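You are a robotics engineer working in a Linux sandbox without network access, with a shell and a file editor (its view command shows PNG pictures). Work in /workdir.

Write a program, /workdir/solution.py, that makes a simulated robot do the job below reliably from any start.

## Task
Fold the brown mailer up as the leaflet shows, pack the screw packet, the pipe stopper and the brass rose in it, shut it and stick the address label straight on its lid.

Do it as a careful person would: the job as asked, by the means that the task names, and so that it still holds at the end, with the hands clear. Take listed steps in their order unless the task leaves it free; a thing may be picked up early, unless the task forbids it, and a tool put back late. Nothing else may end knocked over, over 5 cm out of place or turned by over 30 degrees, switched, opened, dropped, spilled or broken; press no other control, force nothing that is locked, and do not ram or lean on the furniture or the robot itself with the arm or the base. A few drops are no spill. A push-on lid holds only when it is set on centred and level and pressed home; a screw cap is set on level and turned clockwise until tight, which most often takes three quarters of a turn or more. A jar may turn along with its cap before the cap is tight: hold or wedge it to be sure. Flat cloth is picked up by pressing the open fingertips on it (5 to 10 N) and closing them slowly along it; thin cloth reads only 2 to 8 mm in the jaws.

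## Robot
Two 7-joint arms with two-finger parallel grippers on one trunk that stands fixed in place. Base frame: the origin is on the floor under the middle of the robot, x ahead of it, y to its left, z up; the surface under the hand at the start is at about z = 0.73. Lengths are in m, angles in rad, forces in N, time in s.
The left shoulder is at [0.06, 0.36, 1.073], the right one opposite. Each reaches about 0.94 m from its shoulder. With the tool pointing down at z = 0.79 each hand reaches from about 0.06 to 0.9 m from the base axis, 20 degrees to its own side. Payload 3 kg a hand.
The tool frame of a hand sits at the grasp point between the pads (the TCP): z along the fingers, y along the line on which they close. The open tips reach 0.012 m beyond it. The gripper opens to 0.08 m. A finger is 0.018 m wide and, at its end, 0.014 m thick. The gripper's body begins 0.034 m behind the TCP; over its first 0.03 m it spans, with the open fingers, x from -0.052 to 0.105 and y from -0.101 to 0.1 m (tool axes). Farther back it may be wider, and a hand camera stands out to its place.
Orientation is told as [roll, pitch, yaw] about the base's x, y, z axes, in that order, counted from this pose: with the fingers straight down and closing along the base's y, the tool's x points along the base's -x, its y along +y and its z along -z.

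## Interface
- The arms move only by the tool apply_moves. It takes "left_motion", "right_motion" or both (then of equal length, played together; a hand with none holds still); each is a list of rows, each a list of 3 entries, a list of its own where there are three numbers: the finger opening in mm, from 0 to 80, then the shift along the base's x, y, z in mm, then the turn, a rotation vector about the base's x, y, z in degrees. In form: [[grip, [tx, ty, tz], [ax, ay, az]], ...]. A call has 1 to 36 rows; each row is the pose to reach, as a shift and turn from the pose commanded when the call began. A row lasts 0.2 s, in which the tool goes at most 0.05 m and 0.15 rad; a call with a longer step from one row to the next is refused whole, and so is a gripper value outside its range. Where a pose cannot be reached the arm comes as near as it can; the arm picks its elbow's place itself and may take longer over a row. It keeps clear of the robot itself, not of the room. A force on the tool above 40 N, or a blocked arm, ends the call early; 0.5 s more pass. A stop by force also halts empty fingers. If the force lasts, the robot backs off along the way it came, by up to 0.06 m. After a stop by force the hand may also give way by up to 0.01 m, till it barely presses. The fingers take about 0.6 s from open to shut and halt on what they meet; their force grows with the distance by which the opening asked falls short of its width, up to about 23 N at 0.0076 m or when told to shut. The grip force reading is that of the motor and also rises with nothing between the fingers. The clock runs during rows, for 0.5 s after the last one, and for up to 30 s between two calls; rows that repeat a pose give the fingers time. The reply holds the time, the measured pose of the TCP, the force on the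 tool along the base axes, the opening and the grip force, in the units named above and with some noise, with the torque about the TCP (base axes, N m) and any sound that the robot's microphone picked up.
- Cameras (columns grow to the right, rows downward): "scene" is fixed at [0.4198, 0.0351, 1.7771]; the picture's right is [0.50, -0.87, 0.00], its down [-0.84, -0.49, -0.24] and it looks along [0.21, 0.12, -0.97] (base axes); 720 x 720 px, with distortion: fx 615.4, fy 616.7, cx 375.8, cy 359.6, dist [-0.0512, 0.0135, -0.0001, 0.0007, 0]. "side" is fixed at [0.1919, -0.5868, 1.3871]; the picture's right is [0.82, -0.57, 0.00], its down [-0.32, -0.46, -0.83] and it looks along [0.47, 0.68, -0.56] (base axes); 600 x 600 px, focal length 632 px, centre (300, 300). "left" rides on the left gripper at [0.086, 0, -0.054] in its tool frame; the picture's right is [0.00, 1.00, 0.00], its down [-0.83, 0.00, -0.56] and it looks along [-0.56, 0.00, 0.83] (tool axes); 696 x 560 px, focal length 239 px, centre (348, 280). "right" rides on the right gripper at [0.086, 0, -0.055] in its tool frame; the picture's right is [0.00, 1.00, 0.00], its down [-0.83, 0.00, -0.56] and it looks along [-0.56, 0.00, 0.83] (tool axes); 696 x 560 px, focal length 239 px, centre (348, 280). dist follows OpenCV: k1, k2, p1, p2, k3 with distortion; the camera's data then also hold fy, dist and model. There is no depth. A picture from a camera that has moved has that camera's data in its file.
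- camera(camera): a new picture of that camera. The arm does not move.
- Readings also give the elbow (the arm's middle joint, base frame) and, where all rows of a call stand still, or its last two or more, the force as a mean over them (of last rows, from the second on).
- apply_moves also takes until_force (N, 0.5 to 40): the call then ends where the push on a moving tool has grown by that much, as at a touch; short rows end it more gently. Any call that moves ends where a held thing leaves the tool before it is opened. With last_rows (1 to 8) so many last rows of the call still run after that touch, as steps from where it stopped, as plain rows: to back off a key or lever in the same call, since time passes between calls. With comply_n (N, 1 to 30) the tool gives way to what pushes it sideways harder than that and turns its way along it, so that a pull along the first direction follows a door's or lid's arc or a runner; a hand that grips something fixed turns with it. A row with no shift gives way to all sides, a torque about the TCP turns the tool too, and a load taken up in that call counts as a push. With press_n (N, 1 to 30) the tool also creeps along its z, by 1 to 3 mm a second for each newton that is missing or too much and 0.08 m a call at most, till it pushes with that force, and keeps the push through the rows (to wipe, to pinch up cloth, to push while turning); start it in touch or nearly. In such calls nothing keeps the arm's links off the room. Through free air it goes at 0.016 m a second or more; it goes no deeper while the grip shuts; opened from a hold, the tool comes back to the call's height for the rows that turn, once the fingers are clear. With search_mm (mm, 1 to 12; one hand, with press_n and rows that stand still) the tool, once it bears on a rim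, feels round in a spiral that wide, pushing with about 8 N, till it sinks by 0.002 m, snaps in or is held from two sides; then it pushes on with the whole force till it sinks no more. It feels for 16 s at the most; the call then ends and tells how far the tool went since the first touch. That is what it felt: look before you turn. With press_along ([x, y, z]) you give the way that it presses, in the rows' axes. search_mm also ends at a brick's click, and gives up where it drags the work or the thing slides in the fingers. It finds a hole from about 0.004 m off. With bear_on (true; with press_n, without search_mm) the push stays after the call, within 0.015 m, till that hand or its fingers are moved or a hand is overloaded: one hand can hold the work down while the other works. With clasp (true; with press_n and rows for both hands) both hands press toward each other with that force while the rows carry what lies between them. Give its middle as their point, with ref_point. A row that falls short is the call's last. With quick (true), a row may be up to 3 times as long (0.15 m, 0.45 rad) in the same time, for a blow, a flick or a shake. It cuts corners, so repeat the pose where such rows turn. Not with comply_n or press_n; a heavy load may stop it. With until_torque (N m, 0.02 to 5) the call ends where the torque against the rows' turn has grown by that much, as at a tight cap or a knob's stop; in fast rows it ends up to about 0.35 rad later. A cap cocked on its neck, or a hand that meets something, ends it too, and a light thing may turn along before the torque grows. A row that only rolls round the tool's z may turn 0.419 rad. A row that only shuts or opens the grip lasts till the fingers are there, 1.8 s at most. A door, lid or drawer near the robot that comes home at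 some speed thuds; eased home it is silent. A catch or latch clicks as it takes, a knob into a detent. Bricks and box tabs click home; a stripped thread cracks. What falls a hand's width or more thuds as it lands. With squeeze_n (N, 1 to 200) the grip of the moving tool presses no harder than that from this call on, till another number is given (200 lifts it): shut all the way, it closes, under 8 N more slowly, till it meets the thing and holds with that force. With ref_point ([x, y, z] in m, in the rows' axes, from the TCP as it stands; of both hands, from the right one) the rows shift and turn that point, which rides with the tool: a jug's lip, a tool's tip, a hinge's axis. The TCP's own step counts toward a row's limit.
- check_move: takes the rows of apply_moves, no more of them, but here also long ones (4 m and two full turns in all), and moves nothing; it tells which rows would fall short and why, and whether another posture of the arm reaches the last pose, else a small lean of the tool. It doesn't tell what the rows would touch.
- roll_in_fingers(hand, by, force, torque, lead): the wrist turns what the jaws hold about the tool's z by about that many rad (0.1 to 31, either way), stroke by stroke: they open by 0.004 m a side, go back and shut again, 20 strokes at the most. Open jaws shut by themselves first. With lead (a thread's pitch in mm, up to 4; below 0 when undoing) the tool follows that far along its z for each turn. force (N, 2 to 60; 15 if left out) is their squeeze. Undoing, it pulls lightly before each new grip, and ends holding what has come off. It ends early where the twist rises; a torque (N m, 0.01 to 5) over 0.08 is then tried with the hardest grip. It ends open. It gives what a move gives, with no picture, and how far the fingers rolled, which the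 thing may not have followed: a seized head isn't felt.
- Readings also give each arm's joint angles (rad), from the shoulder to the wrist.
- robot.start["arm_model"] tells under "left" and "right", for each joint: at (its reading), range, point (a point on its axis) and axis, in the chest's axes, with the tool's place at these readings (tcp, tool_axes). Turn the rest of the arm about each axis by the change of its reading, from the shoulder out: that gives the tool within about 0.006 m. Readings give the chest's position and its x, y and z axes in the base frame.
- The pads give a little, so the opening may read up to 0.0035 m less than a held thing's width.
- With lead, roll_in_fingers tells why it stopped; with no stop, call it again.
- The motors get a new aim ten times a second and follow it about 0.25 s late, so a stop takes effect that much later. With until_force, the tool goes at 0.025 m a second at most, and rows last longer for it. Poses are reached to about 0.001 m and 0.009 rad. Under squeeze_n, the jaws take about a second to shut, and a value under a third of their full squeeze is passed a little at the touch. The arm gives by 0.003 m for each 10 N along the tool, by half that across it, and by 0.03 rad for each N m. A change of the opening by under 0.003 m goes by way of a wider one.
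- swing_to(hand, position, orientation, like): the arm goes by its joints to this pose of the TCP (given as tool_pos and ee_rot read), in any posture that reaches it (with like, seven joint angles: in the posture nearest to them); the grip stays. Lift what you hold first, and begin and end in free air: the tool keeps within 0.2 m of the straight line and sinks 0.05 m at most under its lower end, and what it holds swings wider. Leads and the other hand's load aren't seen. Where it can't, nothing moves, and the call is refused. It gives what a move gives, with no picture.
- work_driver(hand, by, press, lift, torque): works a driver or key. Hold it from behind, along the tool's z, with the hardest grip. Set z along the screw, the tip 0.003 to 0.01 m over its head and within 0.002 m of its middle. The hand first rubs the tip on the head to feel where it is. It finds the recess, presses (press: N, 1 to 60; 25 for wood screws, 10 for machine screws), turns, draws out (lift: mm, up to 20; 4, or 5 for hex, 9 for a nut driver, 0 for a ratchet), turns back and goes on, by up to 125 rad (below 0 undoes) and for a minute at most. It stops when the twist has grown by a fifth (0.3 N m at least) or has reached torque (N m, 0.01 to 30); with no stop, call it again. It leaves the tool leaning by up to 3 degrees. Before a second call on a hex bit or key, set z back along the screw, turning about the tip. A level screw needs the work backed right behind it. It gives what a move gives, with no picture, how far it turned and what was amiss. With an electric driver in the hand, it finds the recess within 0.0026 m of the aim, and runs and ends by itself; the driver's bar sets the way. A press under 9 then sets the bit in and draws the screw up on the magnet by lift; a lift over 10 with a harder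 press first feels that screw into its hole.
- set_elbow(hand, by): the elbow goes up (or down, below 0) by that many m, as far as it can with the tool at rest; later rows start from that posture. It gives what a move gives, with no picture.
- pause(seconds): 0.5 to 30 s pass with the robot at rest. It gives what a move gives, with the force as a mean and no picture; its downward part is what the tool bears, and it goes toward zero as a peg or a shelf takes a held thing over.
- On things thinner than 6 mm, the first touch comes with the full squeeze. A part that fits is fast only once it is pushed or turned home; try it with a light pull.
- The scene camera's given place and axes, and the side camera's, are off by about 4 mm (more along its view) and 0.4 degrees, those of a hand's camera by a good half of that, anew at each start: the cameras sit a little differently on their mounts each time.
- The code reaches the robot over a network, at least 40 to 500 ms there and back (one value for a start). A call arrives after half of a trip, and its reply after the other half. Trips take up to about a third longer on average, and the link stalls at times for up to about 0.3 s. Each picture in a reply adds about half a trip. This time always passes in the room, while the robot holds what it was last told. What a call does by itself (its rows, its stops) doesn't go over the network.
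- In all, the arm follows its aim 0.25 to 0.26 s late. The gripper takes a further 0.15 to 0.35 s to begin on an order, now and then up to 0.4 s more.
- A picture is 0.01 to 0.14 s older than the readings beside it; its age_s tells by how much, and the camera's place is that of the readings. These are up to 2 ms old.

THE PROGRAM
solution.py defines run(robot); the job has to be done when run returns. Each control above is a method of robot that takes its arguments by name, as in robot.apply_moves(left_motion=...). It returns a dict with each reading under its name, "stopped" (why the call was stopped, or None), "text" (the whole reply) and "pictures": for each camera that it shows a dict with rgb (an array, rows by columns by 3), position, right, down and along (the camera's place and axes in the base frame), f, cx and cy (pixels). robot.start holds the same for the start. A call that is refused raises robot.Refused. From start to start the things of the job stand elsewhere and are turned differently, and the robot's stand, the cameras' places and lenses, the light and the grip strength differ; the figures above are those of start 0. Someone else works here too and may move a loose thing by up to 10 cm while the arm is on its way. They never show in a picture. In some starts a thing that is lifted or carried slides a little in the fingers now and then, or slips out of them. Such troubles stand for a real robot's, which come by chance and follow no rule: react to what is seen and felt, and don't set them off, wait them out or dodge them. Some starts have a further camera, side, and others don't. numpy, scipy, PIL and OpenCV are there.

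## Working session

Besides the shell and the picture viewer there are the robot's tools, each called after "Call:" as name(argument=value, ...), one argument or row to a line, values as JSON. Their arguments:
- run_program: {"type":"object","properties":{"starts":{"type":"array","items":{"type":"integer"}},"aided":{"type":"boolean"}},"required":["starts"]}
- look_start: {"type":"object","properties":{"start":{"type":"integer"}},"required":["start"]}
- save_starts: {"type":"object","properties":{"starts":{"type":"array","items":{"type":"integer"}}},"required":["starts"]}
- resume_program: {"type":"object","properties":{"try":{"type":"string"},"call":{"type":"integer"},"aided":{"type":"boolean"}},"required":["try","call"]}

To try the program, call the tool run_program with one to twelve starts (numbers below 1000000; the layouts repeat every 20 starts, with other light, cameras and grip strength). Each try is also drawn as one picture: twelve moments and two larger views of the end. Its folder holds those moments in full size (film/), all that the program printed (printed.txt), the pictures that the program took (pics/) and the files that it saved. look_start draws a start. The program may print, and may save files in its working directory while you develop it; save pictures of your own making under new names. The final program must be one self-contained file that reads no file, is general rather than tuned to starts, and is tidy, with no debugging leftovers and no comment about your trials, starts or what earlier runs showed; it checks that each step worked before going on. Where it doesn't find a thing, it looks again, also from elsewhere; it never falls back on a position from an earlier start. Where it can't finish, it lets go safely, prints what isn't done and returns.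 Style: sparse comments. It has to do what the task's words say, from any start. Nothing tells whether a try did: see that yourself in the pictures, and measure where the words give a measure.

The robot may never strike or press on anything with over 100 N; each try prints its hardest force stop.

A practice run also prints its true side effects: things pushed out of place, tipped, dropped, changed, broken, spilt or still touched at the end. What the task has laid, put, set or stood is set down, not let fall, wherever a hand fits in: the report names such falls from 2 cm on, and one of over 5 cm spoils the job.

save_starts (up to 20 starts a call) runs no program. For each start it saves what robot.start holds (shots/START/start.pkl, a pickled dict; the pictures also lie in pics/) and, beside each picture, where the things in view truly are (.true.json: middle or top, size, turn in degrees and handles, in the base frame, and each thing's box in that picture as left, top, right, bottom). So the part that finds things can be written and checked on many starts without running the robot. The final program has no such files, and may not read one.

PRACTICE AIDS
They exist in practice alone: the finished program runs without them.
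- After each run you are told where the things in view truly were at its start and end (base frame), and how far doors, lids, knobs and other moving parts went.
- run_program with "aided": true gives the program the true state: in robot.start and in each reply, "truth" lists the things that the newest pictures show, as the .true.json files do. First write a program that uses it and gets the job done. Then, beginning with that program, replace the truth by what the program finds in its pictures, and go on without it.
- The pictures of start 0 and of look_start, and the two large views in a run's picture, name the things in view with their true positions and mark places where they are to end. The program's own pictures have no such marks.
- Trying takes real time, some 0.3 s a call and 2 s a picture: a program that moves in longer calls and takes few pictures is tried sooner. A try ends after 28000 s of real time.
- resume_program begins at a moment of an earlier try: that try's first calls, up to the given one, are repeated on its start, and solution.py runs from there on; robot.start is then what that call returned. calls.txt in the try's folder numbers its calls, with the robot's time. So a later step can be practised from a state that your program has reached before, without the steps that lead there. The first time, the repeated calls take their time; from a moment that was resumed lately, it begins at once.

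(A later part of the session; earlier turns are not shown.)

```bash
cd /workdir; cat dev/arms.py; wc -l dev/*.py solution.py
```

```text
"""Folds the mailer, packs it, shuts it and labels it.

Places are in mm in the mailer's frame: u toward the lid, v to the left, z up from the board.
"""
import math
import re

import cv2
import numpy as np
from scipy.optimize import least_squares
from scipy.spatial.transform import Rotation as Rot

X, Y, Z = np.eye(3)
DOWN = np.diag([-1.0, 1.0, -1.0])
BOARD_TOP = 742.0
TIP = 12.0
REACH = 772.0
ELBOW_OUT = [-1.2, 1.05, 1.4, 2.4, -1.3, 1.15, -0.4]
HANDS = ("left", "right")
SIDE = {"left": 1, "right": -1}
OTHER = {"left": "right", "right": "left"}


class Trouble(Exception):
    """An attempt went wrong."""


def V(*a):
    return np.array(a, float)


def cs(deg):
    return math.cos(math.radians(deg)), math.sin(math.radians(deg))


def rot(axis, deg):
    return cv2.Rodrigues(axis * math.radians(deg))[0]


# ---------------------------------------------------------------- arms

def ori(yaw=0, du=0, dv=0):
    """A hand's attitude: its yaw, and the wrist's lean toward +u and +v."""
    return V(yaw, du, dv)


def out(h, lean=0, du=0):
    """Jaws closing along u, camera on the outside."""
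    return ori(-90 * SIDE[h], du, lean * SIDE[h])


def tilted(yaw, lean):
    """Turned by yaw, with the wrist leaning toward the camera's side."""
    a = Rot.from_matrix(rot(Z, yaw) @ rot(Y, -lean)).as_euler("XYZ", degrees=True)
    return ori(a[2] - 360 * round((a[2] - yaw) / 360), a[1], -a[0])


def mat(o):
    return Rot.from_euler("XYZ", [-o[2], o[1], o[0]], degrees=True).as_matrix() @ DOWN


class Arms:
    """Moves the fingertips in the mailer's frame."""

    def __init__(self, robot):
        self.robot, self.last = robot, robot.start
        self.frame(0, 0, 0)
        self.aim, self.grip, self.clicks = {}, {}, 0
        for h in HANDS:
            self.aim[h] = self.measured(h)
            self.grip[h] = min(80.0, self.width(h))

    def frame(self, x, y, yaw):
        self.O, self.F, self.yaw = V(x, y, BOARD_TOP), rot(Z, yaw), yaw

    def shift(self, by, turn=0):
        self.frame(*(self.O + by)[:2], self.yaw + turn)

    def measured(self, h):
        R = Rot.from_euler("xyz", self.last[h + "_ee_rot"]).as_matrix() @ DOWN
        return 1000 * np.array(self.last[h + "_tool_pos"]), R

    def local(self, h, p, R):
        a = Rot.from_matrix(self.F.T @ R @ DOWN).as_euler("XYZ", degrees=True)
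        yaw = a[2] - 360 * round((a[2] + 70 * SIDE[h]) / 360)
        return self.F.T @ (p + R[:, 2] * TIP - self.O), ori(yaw, a[1], -a[0])

    def attitude(self, h, R):
        return self.local(h, self.O, self.F @ R)[1]

    def base(self, p, o):
        R = self.F @ mat(o)
        return self.O + self.F @ p - R[:, 2] * TIP, R

    def at(self, h):
        return self.local(h, *self.measured(h))[0]

    def cmd(self, h):
        return self.local(h, *self.aim[h])[0]

    def axis(self, h):
        return self.F.T @ self.aim[h][1][:, 2]

    def stretch(self, h, p):
        """The level distance of a place from the hand's shoulder."""
        return np.linalg.norm((self.O + self.F @ p - V(60, 360 * SIDE[h], 0))[:2])

    def force(self, h):
        return self.F.T @ np.array(self.last[h + "_contact_force"])

    def width(self, h):
        return 1000 * self.last[h + "_gripper_width"]

    def gripper(self, h):
        """The corners of the body and the fingers, in the base frame."""
        (p, R), g = self.measured(h), self.width(h) / 2
        finger = V(*[(x, g + y, z) for x in (-11, 11) for y, z in ((-2, 14), (17, 14), (29, -34), (-2, -34))])
        body = V(*[(x, y, z) for x in (-20, 20) for y in (-101, 101) for z in (-33, -70)])
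        return [part @ R.T + p for part in (finger, finger * (1, -1, 1), body)]

    def call(self, control, **args):
        try:
            reply = getattr(self.robot, control)(**args)
        except self.robot.Refused as refusal:
            raise Trouble(str(refusal))
        self.clicks += "click" in reply["text"]
        return reply

    def dwell(self, seconds):
        """A crease that is held bent springs back less."""
        self.call("pause", seconds=seconds)

    def sync(self, h):
        """Takes the aim from the readings, allowing for the arm's give."""
        p, R = self.measured(h)
        f, z = np.array(self.last[h + "_contact_force"]), R[:, 2]
        if Rot.from_matrix(R @ self.aim[h][1].T).magnitude() < 0.04:
            R = self.aim[h][1]
        self.aim[h] = p - 0.15 * (f + z * (f @ z)), R

    def elbow_out(self, h):
        """Swings the elbow to the side, which keeps the wrist away from its singular pose."""
        p, R = self.aim[h]
        self.last = self.call("swing_to", hand=h, position=(p / 1000).tolist(), like=ELBOW_OUT,
                              orientation=Rot.from_matrix(R @ DOWN).as_euler("xyz").tolist())
        if self.last["stopped"]:
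            raise Trouble(self.last["stopped"])

    def rows(self, ways, step, turn):
        """Cuts waypoints (place[, attitude[, opening]]; None keeps a value) into rows."""
        now = {h: (*self.local(h, *self.aim[h]), self.grip[h]) for h in ways}
        rows = {h: [] for h in ways}
        for k in range(max(map(len, ways.values()))):
            to, n = {}, 1
            for h, way in ways.items():
                w = way[k] if k < len(way) else ()
                w = (w if isinstance(w, tuple) else (w,)) + (None,) * 3
                to[h] = [a if b is None else b for a, b in zip(now[h], w)]
                far, angle = (np.linalg.norm(to[h][i] - now[h][i]) for i in (0, 1))
                n = max(n, math.ceil(max(far / step, angle / turn) - 1e-6))
            for h in ways:
                for t in np.arange(1, n + 1) / n:
                    rows[h].append((*(a + (b - a) * t for a, b in zip(now[h][:2], to[h])), to[h][2]))
            now = to
        return rows

    def go(self, ways, step=40, turn=7.5, hold=0, carry=False, **how):
        """Plays waypoints for one hand or both, and raises Trouble where they are cut short."""
        rows = self.rows({h: w if isinstance(w, list) else [w] for h, w in ways.items()}, step, turn)
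        rows = {h: r + [r[-1]] * hold for h, r in rows.items()}
        if "press_along" in how:
            how["press_along"] = (self.F @ how["press_along"]).tolist()
        for _ in range(20):
            motion, idle = {}, {h: self.cmd(h) for h in HANDS if h not in rows}
            for h, r in rows.items():
                p0, R0 = self.aim[h]
                motion[h + "_motion"] = [
                    [float(g), (p - p0).tolist(), Rot.from_matrix(R @ R0.T).as_rotvec(degrees=True).tolist()]
                    for p, R, g in ((*self.base(*row[:2]), row[2]) for row in r[:36])]
            self.last = self.call("apply_moves", **motion, **how)
            stop = self.last["stopped"] or ""
            row = re.search(r"in row (\d+)", stop)
            done = min(max(int(row[1]), 1) if row else 36, len(r))
            for h, r in rows.items():
                self.aim[h], self.grip[h] = self.base(*r[done - 1][:2]), r[done - 1][2]
            for h in HANDS if stop else rows if "press_n" in how else ():
                self.sync(h)
            if "held thing" in stop and not carry:
                # Card that snaps between the jaws reads as a lost hold, and the other hand stops pushing.
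                if idle:
                    self.go(idle, step=2.5)
                done -= 1
            elif stop or any(np.linalg.norm(self.measured(h)[0] - self.aim[h][0]) > 22 for h in rows):
                raise Trouble(stop or "a pose was out of reach")
            if done == len(r):
                return
            rows = self.rows({h: r[done:] for h, r in rows.items()}, step, turn)
        raise Trouble("a move kept being cut short")


def ease(p, o=None, g=None, heights=(22, 12, 6, 3, 1, 0)):
    return [(p + Z * z, o, g) for z in heights]


def bear_down(A, h, push):
    A.go({h: A.cmd(h) + (A.force(h) - push) * V(0.25, 0.25, 0.36)}, step=2, hold=1)


def hold_down(A, h, spot, o, g=76, push=27):
    """Pins flat card to the board with the open fingertips."""
    A.go({h: ease(V(*spot, 2), o, g, (31, 18, 11, 8, 6.5, 5, 3.5, 2, 1, 0))}, hold=1)
    bear_down(A, h, Z * push)


def lift_off(A, h):
    return [A.at(h) + Z * 3, A.at(h) + Z * 25]


def park(A):
    """Takes both hands to where their cameras see the mailer from its sides."""
    A.go({h: [V(*A.cmd(h)[:2], max(130, A.cmd(h)[2])), (V(20, 200 * SIDE[h], 150), out(h), 80)] for h in HANDS}, hold=1)
    for h in HANDS:
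        if A.last[h + "_elbow"][2] > 1.32:
            A.go({h: A.cmd(h) + Z * 125})
            A.elbow_out(h)
            A.go({h: A.cmd(h) - Z * 125}, hold=1)


def back_out(A):
    """Lets go and draws both hands clear of the mailer, wherever they are."""
    for h in HANDS:
        A.sync(h)
        p = A.at(h) - A.axis(h) * 2
        q = p - A.axis(h) * 45
        top = 230 if q[0] > -30 and abs(q[1]) < 190 else 140
        for way in ([(p, None, min(80, A.width(h) + 14))] * 3 + [q], V(q[0], q[1], top), (V(20, 200 * SIDE[h], top), out(h))):
            try:
                A.go({h: way}, step=20, squeeze_n=200)
            except Trouble:
                A.sync(h)
   240 dev/arms.py
   149 dev/base.py
   106 dev/base_old.py
    12 dev/clear.py
    39 dev/dbg.py
    21 dev/e1.py
    21 dev/e2.py
    15 dev/e3.py
   514 dev/exp074.py
    86 dev/fake.py
    14 dev/geo.py
     7 dev/hh.py
    27 dev/ik.py
    27 dev/lib2.py
    12 dev/lk.py
    77 dev/log.py
    72 dev/model.py
    13 dev/mont.py
    23 dev/ortho.py
    36 dev/replay.py
   184 dev/s1.py
   142 dev/s2.py
   106 dev/shim.py
    13 dev/show.py
   368 dev/sight.py
   662 dev/steps.py
    10 dev/summ.py
    17 dev/swivel.py
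    55 dev/track.py
    23 dev/x_dwell.py
    13 dev/x_grasp.py
    22 dev/x_label.py
    44 dev/x_pry.py
  1347 solution.py
  4517 total
```

```bash
cd /workdir; cat dev/sight.py
```

```text
# ---------------------------------------------------------------- sight

def both_sides(half):
    return half + [(u, -v) for u, v in half[::-1]]


def blank():
    """Each panel: the one it hangs on, a point and the axis of that crease, and its outline when flat."""
    panels = {"floor": (None, (0, 0), X, both_sides([(-51.4, 88.2), (51.4, 88.2)])),
              "front wall": ("floor", (-51.4, 0), Y, both_sides([(-110.5, 85), (-51.4, 85)])),
              "back wall": ("floor", (51.4, 0), -Y, both_sides([(51.4, 85), (110.3, 85)])),
              "lid": ("back wall", (110.3, 0), -Y, both_sides([(110.3, 77), (210, 77)])),
              "tuck flap": ("lid", (210, 0), -Y, both_sides([(210, 73), (243, 73), (253, 70), (260, 63), (263, 53)]))}
    ear = [(54.5, 85), (108, 85), (107.5, 107), (93, 132.5), (54.5, 132.5)]
    wing = [(113, 77), (204, 77), (186.5, 127.5), (157, 127.5), (143, 119.5), (133, 111.5), (124, 102.5), (117, 92)]
    strip = lambda u0, v0, u1, v1: [(-u0, v0), (u0, v0), (u1, v1), (-u1, v1)]
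    for h, s in SIDE.items():
        for name, parent, outline in (("front ear", "front wall", [(-u, v) for u, v in ear]), ("back ear", "back wall", ear),
                                      ("lid wing", "lid", wing), ("outer wall", "floor", strip(53, 88.2, 53, 147.2)),
                                      ("wall top", h + " outer wall", strip(49, 147.2, 49, 154)),
                                      ("inner wall", h + " wall top", strip(49, 154, 46.3, 211.5))):
            panels[f"{h} {name}"] = parent, (0, outline[0][1] * s), X * s, [(u, v * s) for u, v in outline]
    return panels


class Net:
    """The mailer's shape. A state gives its x, y and yaw and each crease's angle; an inner wall's counts from the outer wall."""

    def __init__(self):
        self.panels = blank()
        self.outlines = [np.c_[p[3], np.full(len(p[3]), 1.5)] for p in self.panels.values()]
        self.map, marks = np.full((440, 390), -1, np.int16), []
        for k, P in enumerate(self.outlines):
            cv2.fillConvexPoly(self.map, np.int32(np.round(P[:, :2] + (120, 220))), k)
            for a, b in zip(P, np.roll(P, -1, 0)):
                length = np.linalg.norm(b - a)
                n = np.cross(b - a, Z) / length
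                n *= np.sign(n @ (a - P.mean(0)))
                count = round(length / 5)
                marks += [(k, *(a + (b - a) * (i + 0.5) / count), *n) for i in range(count)]
        marks = np.array(marks)
        self.owner, self.mark, self.normal = marks[:, 0].astype(int), marks[:, 1:4], marks[:, 4:]

    def frames(self, state):
        angle = dict(state)
        for h in HANDS:
            angle[h + " wall top"] = np.interp(state[h + " inner wall"], (0, 75, 180), (0, 52, 90))
            angle[h + " inner wall"] -= angle[h + " wall top"]
        T = {"floor": (rot(Z, state["yaw"]), V(state["x"], state["y"], BOARD_TOP))}
        for name, (parent, point, axis, _) in list(self.panels.items())[1:]:
            (R0, t0), R, p = T[parent], rot(axis, angle[name]), V(*point, 1.5)
            T[name] = R0 @ R, t0 + R0 @ (p - R @ p)
        return [np.array(a) for a in zip(*T.values())]

    def polygons(self, state):
        return [P @ R.T + t for P, R, t in zip(self.outlines, *self.frames(state))]

    def rim(self, state, view, marks):
        """Marks along the panels' edges: in the room, in the picture, and a step outward there."""
        R, t = (a[self.owner[marks]] for a in self.frames(state))
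        p = np.einsum("nij,nj->ni", R, self.mark[marks]) + t
        n, face = np.einsum("nij,nj->ni", R, self.normal[marks]), R[:, :, 2]
        w = np.cross(np.cross(n, face), p - view.C)
        w *= np.sign((w * n).sum(1, keepdims=True))
        p = p + 1.5 * face * np.sign((w * face).sum(1, keepdims=True))
        q = view.project(p)
        along = view.project(p + np.cross(n, face)) - q
        outward = along[:, ::-1] * (1, -1) / (np.linalg.norm(along, axis=1, keepdims=True) + 1e-9)
        return p, q, outward * np.sign((outward * (w @ view.R.T)[:, :2]).sum(1, keepdims=True))

    def hidden(self, state, eye, p):
        R, t = self.frames(state)
        a, b = np.einsum("kji,kj->ki", R, eye - t)[:, None], np.einsum("kji,knj->kni", R, p - t[:, None])
        share = (a[..., 2] - 1.5) / (a[..., 2] - b[..., 2] + 1e-9)
        hit = np.clip(a + (b - a) * share[..., None] + (120.5, 220.5, 0), 0, (389, 439, 0)).astype(int)
        inside = self.map[hit[..., 1], hit[..., 0]] == np.arange(len(R))[:, None]
        return (inside & (share > 0) & (share < 0.98)).any(0)


def sample(image, q):
    q = np.float32(np.clip(q, -9, 9999))
    return cv2.remap(image, q.reshape(len(q), -1, 2), None, cv2.INTER_LINEAR).reshape(q.shape[:-1])


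class View:
    """A picture, with its colours judged against the board's."""

    def __init__(self, name, picture):
        rgb, self.name, self.f, self.c = picture["rgb"], name, picture["f"], V(picture["cx"], picture["cy"])
        if "dist" in picture:
            K = lambda fy: V((self.f, 0, self.c[0]), (0, fy, self.c[1]), Z)
            rgb = cv2.undistort(rgb, K(picture["fy"]), np.array(picture["dist"]), None, K(self.f))
        self.given = 1000 * np.array(picture["position"]), V(picture["right"], picture["down"], picture["along"])
        self.C, self.R = self.given
        r, g, b = cv2.split(cv2.GaussianBlur(np.float32(rgb), (0, 0), 0.8) + 4)
        red, blue, teal = np.log(r / g), np.log(b / g), (-0.28, -0.05)
        for width in (0.2, 0.12, 0.1, 0.1):
            near = (np.hypot(red - teal[0], blue - teal[1]) < width) & (g > 30)
            if near.any():
                teal = np.median(red[near]), np.median(blue[near])
        self.red, self.blue = red - teal[0] - 0.31, blue - teal[1]
        self.light = np.log(g / (np.median(g[near]) if near.any() else 80))
        self.board = (self.red < -0.17) & (abs(self.blue) < 0.2)
        self.card = (self.red > 0.08) & (self.blue < -0.15) & (self.blue > -3.2 * self.red - 0.1)
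        self.tone = r * math.exp(-teal[0] - 0.28) - g
        self.slope = [cv2.Sobel(self.light, cv2.CV_32F, *d) / 8 for d in ((1, 0), (0, 1))]

    def correct(self, error):
        C, R = self.given
        self.C, self.R = C + error[:3] @ R, cv2.Rodrigues(np.radians(error[3:]))[0] @ R

    def project(self, P):
        q = (P - self.C) @ self.R.T
        return q[..., :2] / np.maximum(q[..., 2:], 10) * self.f + self.c - 0.5

    def cover(self, polygons, shrink=1):
        mask = np.zeros([n // shrink for n in self.light.shape], np.uint8)
        q = np.int32(((self.project(np.concatenate(polygons)) + 0.5) / shrink - 0.5) * 16)
        for outline in np.split(q, np.cumsum([len(P) for P in polygons])[:-1]):
            cv2.fillConvexPoly(mask, cv2.convexHull(outline), 1, shift=4)
        return mask

    def weigh(self, board):
        """Card counts only against the board, since the table is brown too."""
        self.over_board = self.cover([board]) > 0
        self.vote = np.float32(self.card & self.over_board) - self.board
        self.coarse = cv2.resize(self.vote, [n // 2 for n in self.vote.shape[::-1]], interpolation=cv2.INTER_AREA)


def total(image, mask):
    return cv2.mean(image, mask)[0] * cv2.countNonZero(mask)


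def climb(score, state, names, steps):
    best = score(state)
    for step in steps:
        for _ in range(12):
            before = best
            for name in names:
                for d in (step, -step):
                    trial = {**state, name: state[name] + (d / 2 if name == "yaw" else d)}
                    merit = score(trial)
                    if merit > best:
                        best, state = merit, trial
            if best == before:
                break
    return state


def grid(reach, z):
    x, y = np.meshgrid(*[np.arange(-reach, reach + 1, 2)] * 2)
    return np.dstack([x, y, np.full(x.shape, z)])


def block(x, y, low, high):
    return V(*[(i * x, j * y, z) for i in (-1, 1) for j in (-1, 1) for z in (low, high)])


def lathe(*rings):
    return V(*[(r * cs(a)[0], r * cs(a)[1], z) for r, z in rings for a in range(0, 360, 20)])


# The stopper's foot mirrors the board, so that only its dome shows.
SHAPES = {"screw packet": block(26, 17, 0, 17), "brass rose": lathe((23, 0), (23, 7), (13, 17)),
          "pipe stopper": lathe((21, 8), (18, 12.5), (10, 16.5))}
POSE = ["x", "y", "yaw"]
CAMERAS = HANDS + ("scene",)


class Mailer:
    """What the cameras tell of the mailer and of the things around it."""

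    def __init__(self, A):
        self.A, self.net, self.views, self.latest, self.label_at = A, Net(), [], {}, None
        self.creases = [n for n in self.net.panels if n != "floor" and "top" not in n]
        self.angle = dict.fromkeys(POSE + self.creases, 0.0)
        self.error = {c: np.zeros(6) for c in CAMERAS}
        self.locked, self.packed, self.slipped, self.heard = set(), set(), set(), dict.fromkeys(HANDS, 0)

    def shoot(self, *cameras):
        self.views = [View(c, self.A.call("camera", camera=c)["pictures"][c]) for c in cameras]
        self.prepare()
        for view in self.views:
            view.hands = view.cover(self.A.gripper("left") + self.A.gripper("right"))
            self.latest[view.name] = view

    def prepare(self):
        for view in self.views:
            view.correct(self.error[view.name])
            view.weigh(self.board)

    def find_board(self):
        P = grid(680, BOARD_TOP) + X * 550
        teal = sum(sample(np.float32(view.board), view.project(P)) for view in self.views) > 0.6
        teal = cv2.morphologyEx(np.uint8(teal), cv2.MORPH_OPEN, np.ones((7, 7))) > 0
        if teal.sum() < 5000:
            raise Trouble("the board is not to be seen")
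        (x, y), size, turn = cv2.minAreaRect(np.float32(P[teal][:, :2]))
        self.middle = V(x, y, BOARD_TOP)
        corners = cv2.boxPoints(((x, y), np.subtract(size, 6), turn))
        self.board = np.c_[corners, np.full(4, BOARD_TOP)]
        self.prepare()

    def on_board(self, p):
        return p @ self.A.F.T + self.A.O - self.middle

    def overlap(self, state):
        polygons = self.net.polygons(state)
        return sum(total(view.coarse, view.cover(polygons, 2)) for view in self.views)

    def misfit(self, state):
        return 1 - self.overlap(state) / (1 + sum(np.maximum(view.coarse, 0).sum() for view in self.views))

    def contrast(self, state, name):
        """How well a panel's edges show where they should, against other card too."""
        marks, merit = self.net.owner == list(self.net.panels).index(name), 0
        for view in self.views:
            p, q, n = self.net.rim(state, view, marks)
            q = q[:, None] + n[:, None] * np.arange(-2, 2)[:, None]
            slope = abs(sum(sample(s, q) * n[:, i, None] for i, s in enumerate(view.slope))).max(1)
            seen = ~self.net.hidden(state, view.C, p) & (sample(np.float32(view.card), q).max(1) > 0.5)
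            merit += (np.minimum(slope / 0.08, 1) - 0.4) @ seen
        return merit

    def merit(self, state, names):
        return self.overlap(state) + 4 * sum(self.contrast(state, name) for name in names)

    def scan(self, state, name, likely, span):
        low, high = (0, 181) if "inner" in name else (-12, 113)
        angles = [a for a in likely + np.arange(-span, span + 1, 3) if low <= a <= high] or [likely]
        merit = lambda a: self.merit({**state, name: a}, [name]) - min(6 * abs(a - likely), 60)
        return {**state, name: max(angles, key=merit)}

    def search(self, state, reach):
        steps = np.arange(-reach, reach + 1, 30)
        trials = [{**state, "x": state["x"] + dx, "y": state["y"] + dy} for dx in steps for dy in steps]
        return climb(self.overlap, max(trials, key=self.overlap), POSE, (16, 8, 4))

    def settle(self, guess, loose, turned):
        state = guess
        for steps in ((8, 4), (4, 2)):
            state = climb(self.overlap, state, POSE, steps)
            for name in loose:
                state = self.scan(state, name, guess[name], 180 if name in turned else 24)
        return state

    def matches(self, state, view, reach):
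        """Pairs the marks on the model's outline with the nearby steps from card to board."""
        p, q, n = self.net.rim(state, view, slice(None))
        line = q[:, None] + n[:, None] * np.arange(-reach, reach + 0.1, 0.5)[:, None]
        fall = -np.gradient(sample(view.tone, line), axis=1)
        fall = np.maximum(0, fall - 0.5 * fall.max(1, keepdims=True)) + 1e-9
        edge = (line * fall[..., None]).sum(1) / fall.sum(1)[:, None]
        covered = np.float32(view.cover(self.net.polygons(state)))
        good = ((sample(covered, q + 1.3 * n) < 0.3) & (sample(view.vote, edge - 2 * n) > 0.7)
                & (sample(view.vote, edge + 3 * n) < -0.7))
        return good, edge[good], n[good]

    def refine(self, state, names, cameras=()):
        """Fits the outline to a fraction of a pixel, and with it the errors of these cameras' mounts."""
        guess = np.r_[[state[n] for n in names], np.zeros(6 * len(cameras))]
        doubt = np.r_[[20 if n in POSE else 3 for n in names],
                      [d * (1 + (c == "scene")) for c in cameras for d in (2, 2, 3, 0.2, 0.2, 0.2)]]

        def unpack(x):
            self.error.update(zip(cameras, x[len(names):].reshape(-1, 6)))
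            for view in self.views:
                view.correct(self.error[view.name])
            return {**state, **dict(zip(names, x))}

        def residuals(x):
            now = unpack(x)
            off = np.concatenate([((self.net.rim(now, view, good)[1] - edge) * n).sum(1)
                                  for view, (good, edge, n) in zip(self.views, pairs)])
            return np.r_[off / (1 + off ** 2) ** 0.35, (x - guess) / doubt]

        x = guess
        for reach in (9, 6, 4, 3) if cameras else (5, 3):
            pairs = [self.matches(unpack(x), view, reach) for view in self.views]
            x = least_squares(residuals, x, max_nfev=5).x
        return unpack(x)

    def adopt(self, state):
        self.angle = state
        self.A.frame(*(state[n] for n in POSE))

    def find(self):
        """Finds the flat blank, and calibrates the cameras on it from two places."""
        first = self.views = [View(c, self.A.robot.start["pictures"][c]) for c in CAMERAS]
        for tries in range(4):
            self.find_board()
            self.adopt(self.search({**self.angle, "x": self.middle[0], "y": self.middle[1]}, 210))
            if tries and self.misfit(self.angle) < 0.1:
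                self.adopt(self.refine(self.angle, POSE, CAMERAS))
                return self.find_board()
            park(self.A)
            self.shoot(*CAMERAS)
            self.views += first * (tries == 0)
        raise Trouble("the flat mailer is not to be seen")

    def look(self, *hands, turned={}):
        """turned: the creases that may have moved, and the angles they were meant to take."""
        self.shoot(*hands, *["scene"] * (len(hands) == 2))
        before = {**self.angle, "x": self.A.O[0], "y": self.A.O[1], "yaw": self.A.yaw}
        leaning = [n for n in ("back wall", "lid", "front wall") if len(hands) == 2 and n not in turned]
        loose, guesses = list(turned) + leaning, [{**before, **turned}] + [before] * bool(turned)
        best = lambda states: max(states, key=lambda s: self.merit(s, turned))
        state = best([self.settle(g, loose, turned) for g in guesses])
        if self.misfit(state) > 0.12:
            state = best([state] + [self.settle(self.search(g, 120), loose, turned) for g in guesses])
        fine = self.refine(state, POSE + [n for n in self.creases if n != "lid" or state[n] < 60])
        self.adopt({**state, **{n: fine[n] for n in POSE + loose}})

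    def side_holds(self, h):
        if self.angle[h + " outer wall"] > 82 and self.heard[h] >= 3:
            self.locked.add(h)
            self.angle.update({h + " front ear": 89, h + " back ear": 89, h + " outer wall": 90, h + " inner wall": 180})
        return h in self.locked

    def locate(self, view, vote, shape, turns, around, reach, tilt=0):
        """How far from `around`, and how turned, a shape best covers the pixels that vote for it."""
        origin, plane = self.A.O + self.A.F @ around, self.A.F @ rot(Y, tilt)
        P = grid(reach + 44, shape[:, 2].mean())
        flat = sample(vote, view.project(P @ plane.T + origin))
        spot = cv2.blur(flat, (15, 15)) - cv2.blur(np.maximum(flat, 0), (45, 45))
        near = np.hypot(P[..., 0], P[..., 1]) < reach
        x, y, _ = P[near][spot[near].argmax()]
        body = lambda s, k=1: (shape * (k, k, 1) @ rot(Z, s["yaw"]).T + V(s["x"], s["y"], 0)) @ plane.T + origin
        score = lambda s: total(vote, view.cover([body(s)]))
        rough = [climb(score, {"x": x, "y": y, "yaw": yaw}, POSE[:2], (8, 4)) for yaw in turns]
        s = climb(score, max(rough, key=score), POSE[:2 + (len(turns) > 1)], (8, 4, 2, 1, 0.5))
        area, mask = cv2.contourArea(cv2.convexHull(np.float32(view.project(body(s))))), view.cover([body(s)])
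        beyond = total(np.maximum(vote, 0), view.cover([body(s, 1.5)]) & ~mask)
        if score(s) > 0.35 * area and beyond < 0.3 * area:
            return V(s["x"], s["y"], 0), s["yaw"], mask

    def items(self, around=V(100, 270, 0), reach=310):
        """The loose items' places in the left hand's newest picture, and the packet's turn."""
        view, found = self.latest["left"], {}
        free = cv2.dilate(view.cover(self.net.polygons(self.angle)) | view.hands, np.ones((7, 7))) == 0
        blue, yellow, inside = view.blue > 0.14, (view.blue < -0.3) & ~view.card, view.over_board
        warm, grey = yellow | view.card, ~(view.board | view.card | blue | yellow)
        for name, yes, no in (("screw packet", blue, view.board & (view.blue < 0.08) | warm),
                              ("brass rose", yellow | warm & inside, view.board | blue),
                              ("pipe stopper", grey & inside, ~grey & inside)):
            turns = range(0, 180, 30) if name == "screw packet" else [0]
            seen = name not in self.packed and self.locate(view, (np.float32(yes) - no) * free, SHAPES[name], turns, around, reach)
            if seen:
                free &= cv2.dilate(seen[2], np.ones((5, 5))) == 0
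                found[name] = around + seen[0], seen[1] if len(turns) > 1 else None
        return found

    def label(self, h, around, reach, tilt=0):
        """The label's offset from `around` and its turn, in that hand's newest picture."""
        view = self.latest[h]
        white = ~view.board & ~view.card & (view.light > 0.4) & view.over_board
        vote = np.float32(white * 1.7 - 0.7) * (view.hands == 0)
        seen = self.locate(view, vote, block(22, 40, 0, 0), (-30, 0, 30), around, reach, tilt)
        return seen and seen[:2]

    def label_on_feeder(self, h="right"):
        around = V(50, -340, 75)
        seen = self.label(h, around, 190)
        if seen:
            self.label_at = self.A.O + self.A.F @ (around + seen[0])
            return around + seen[0], seen[1]
```

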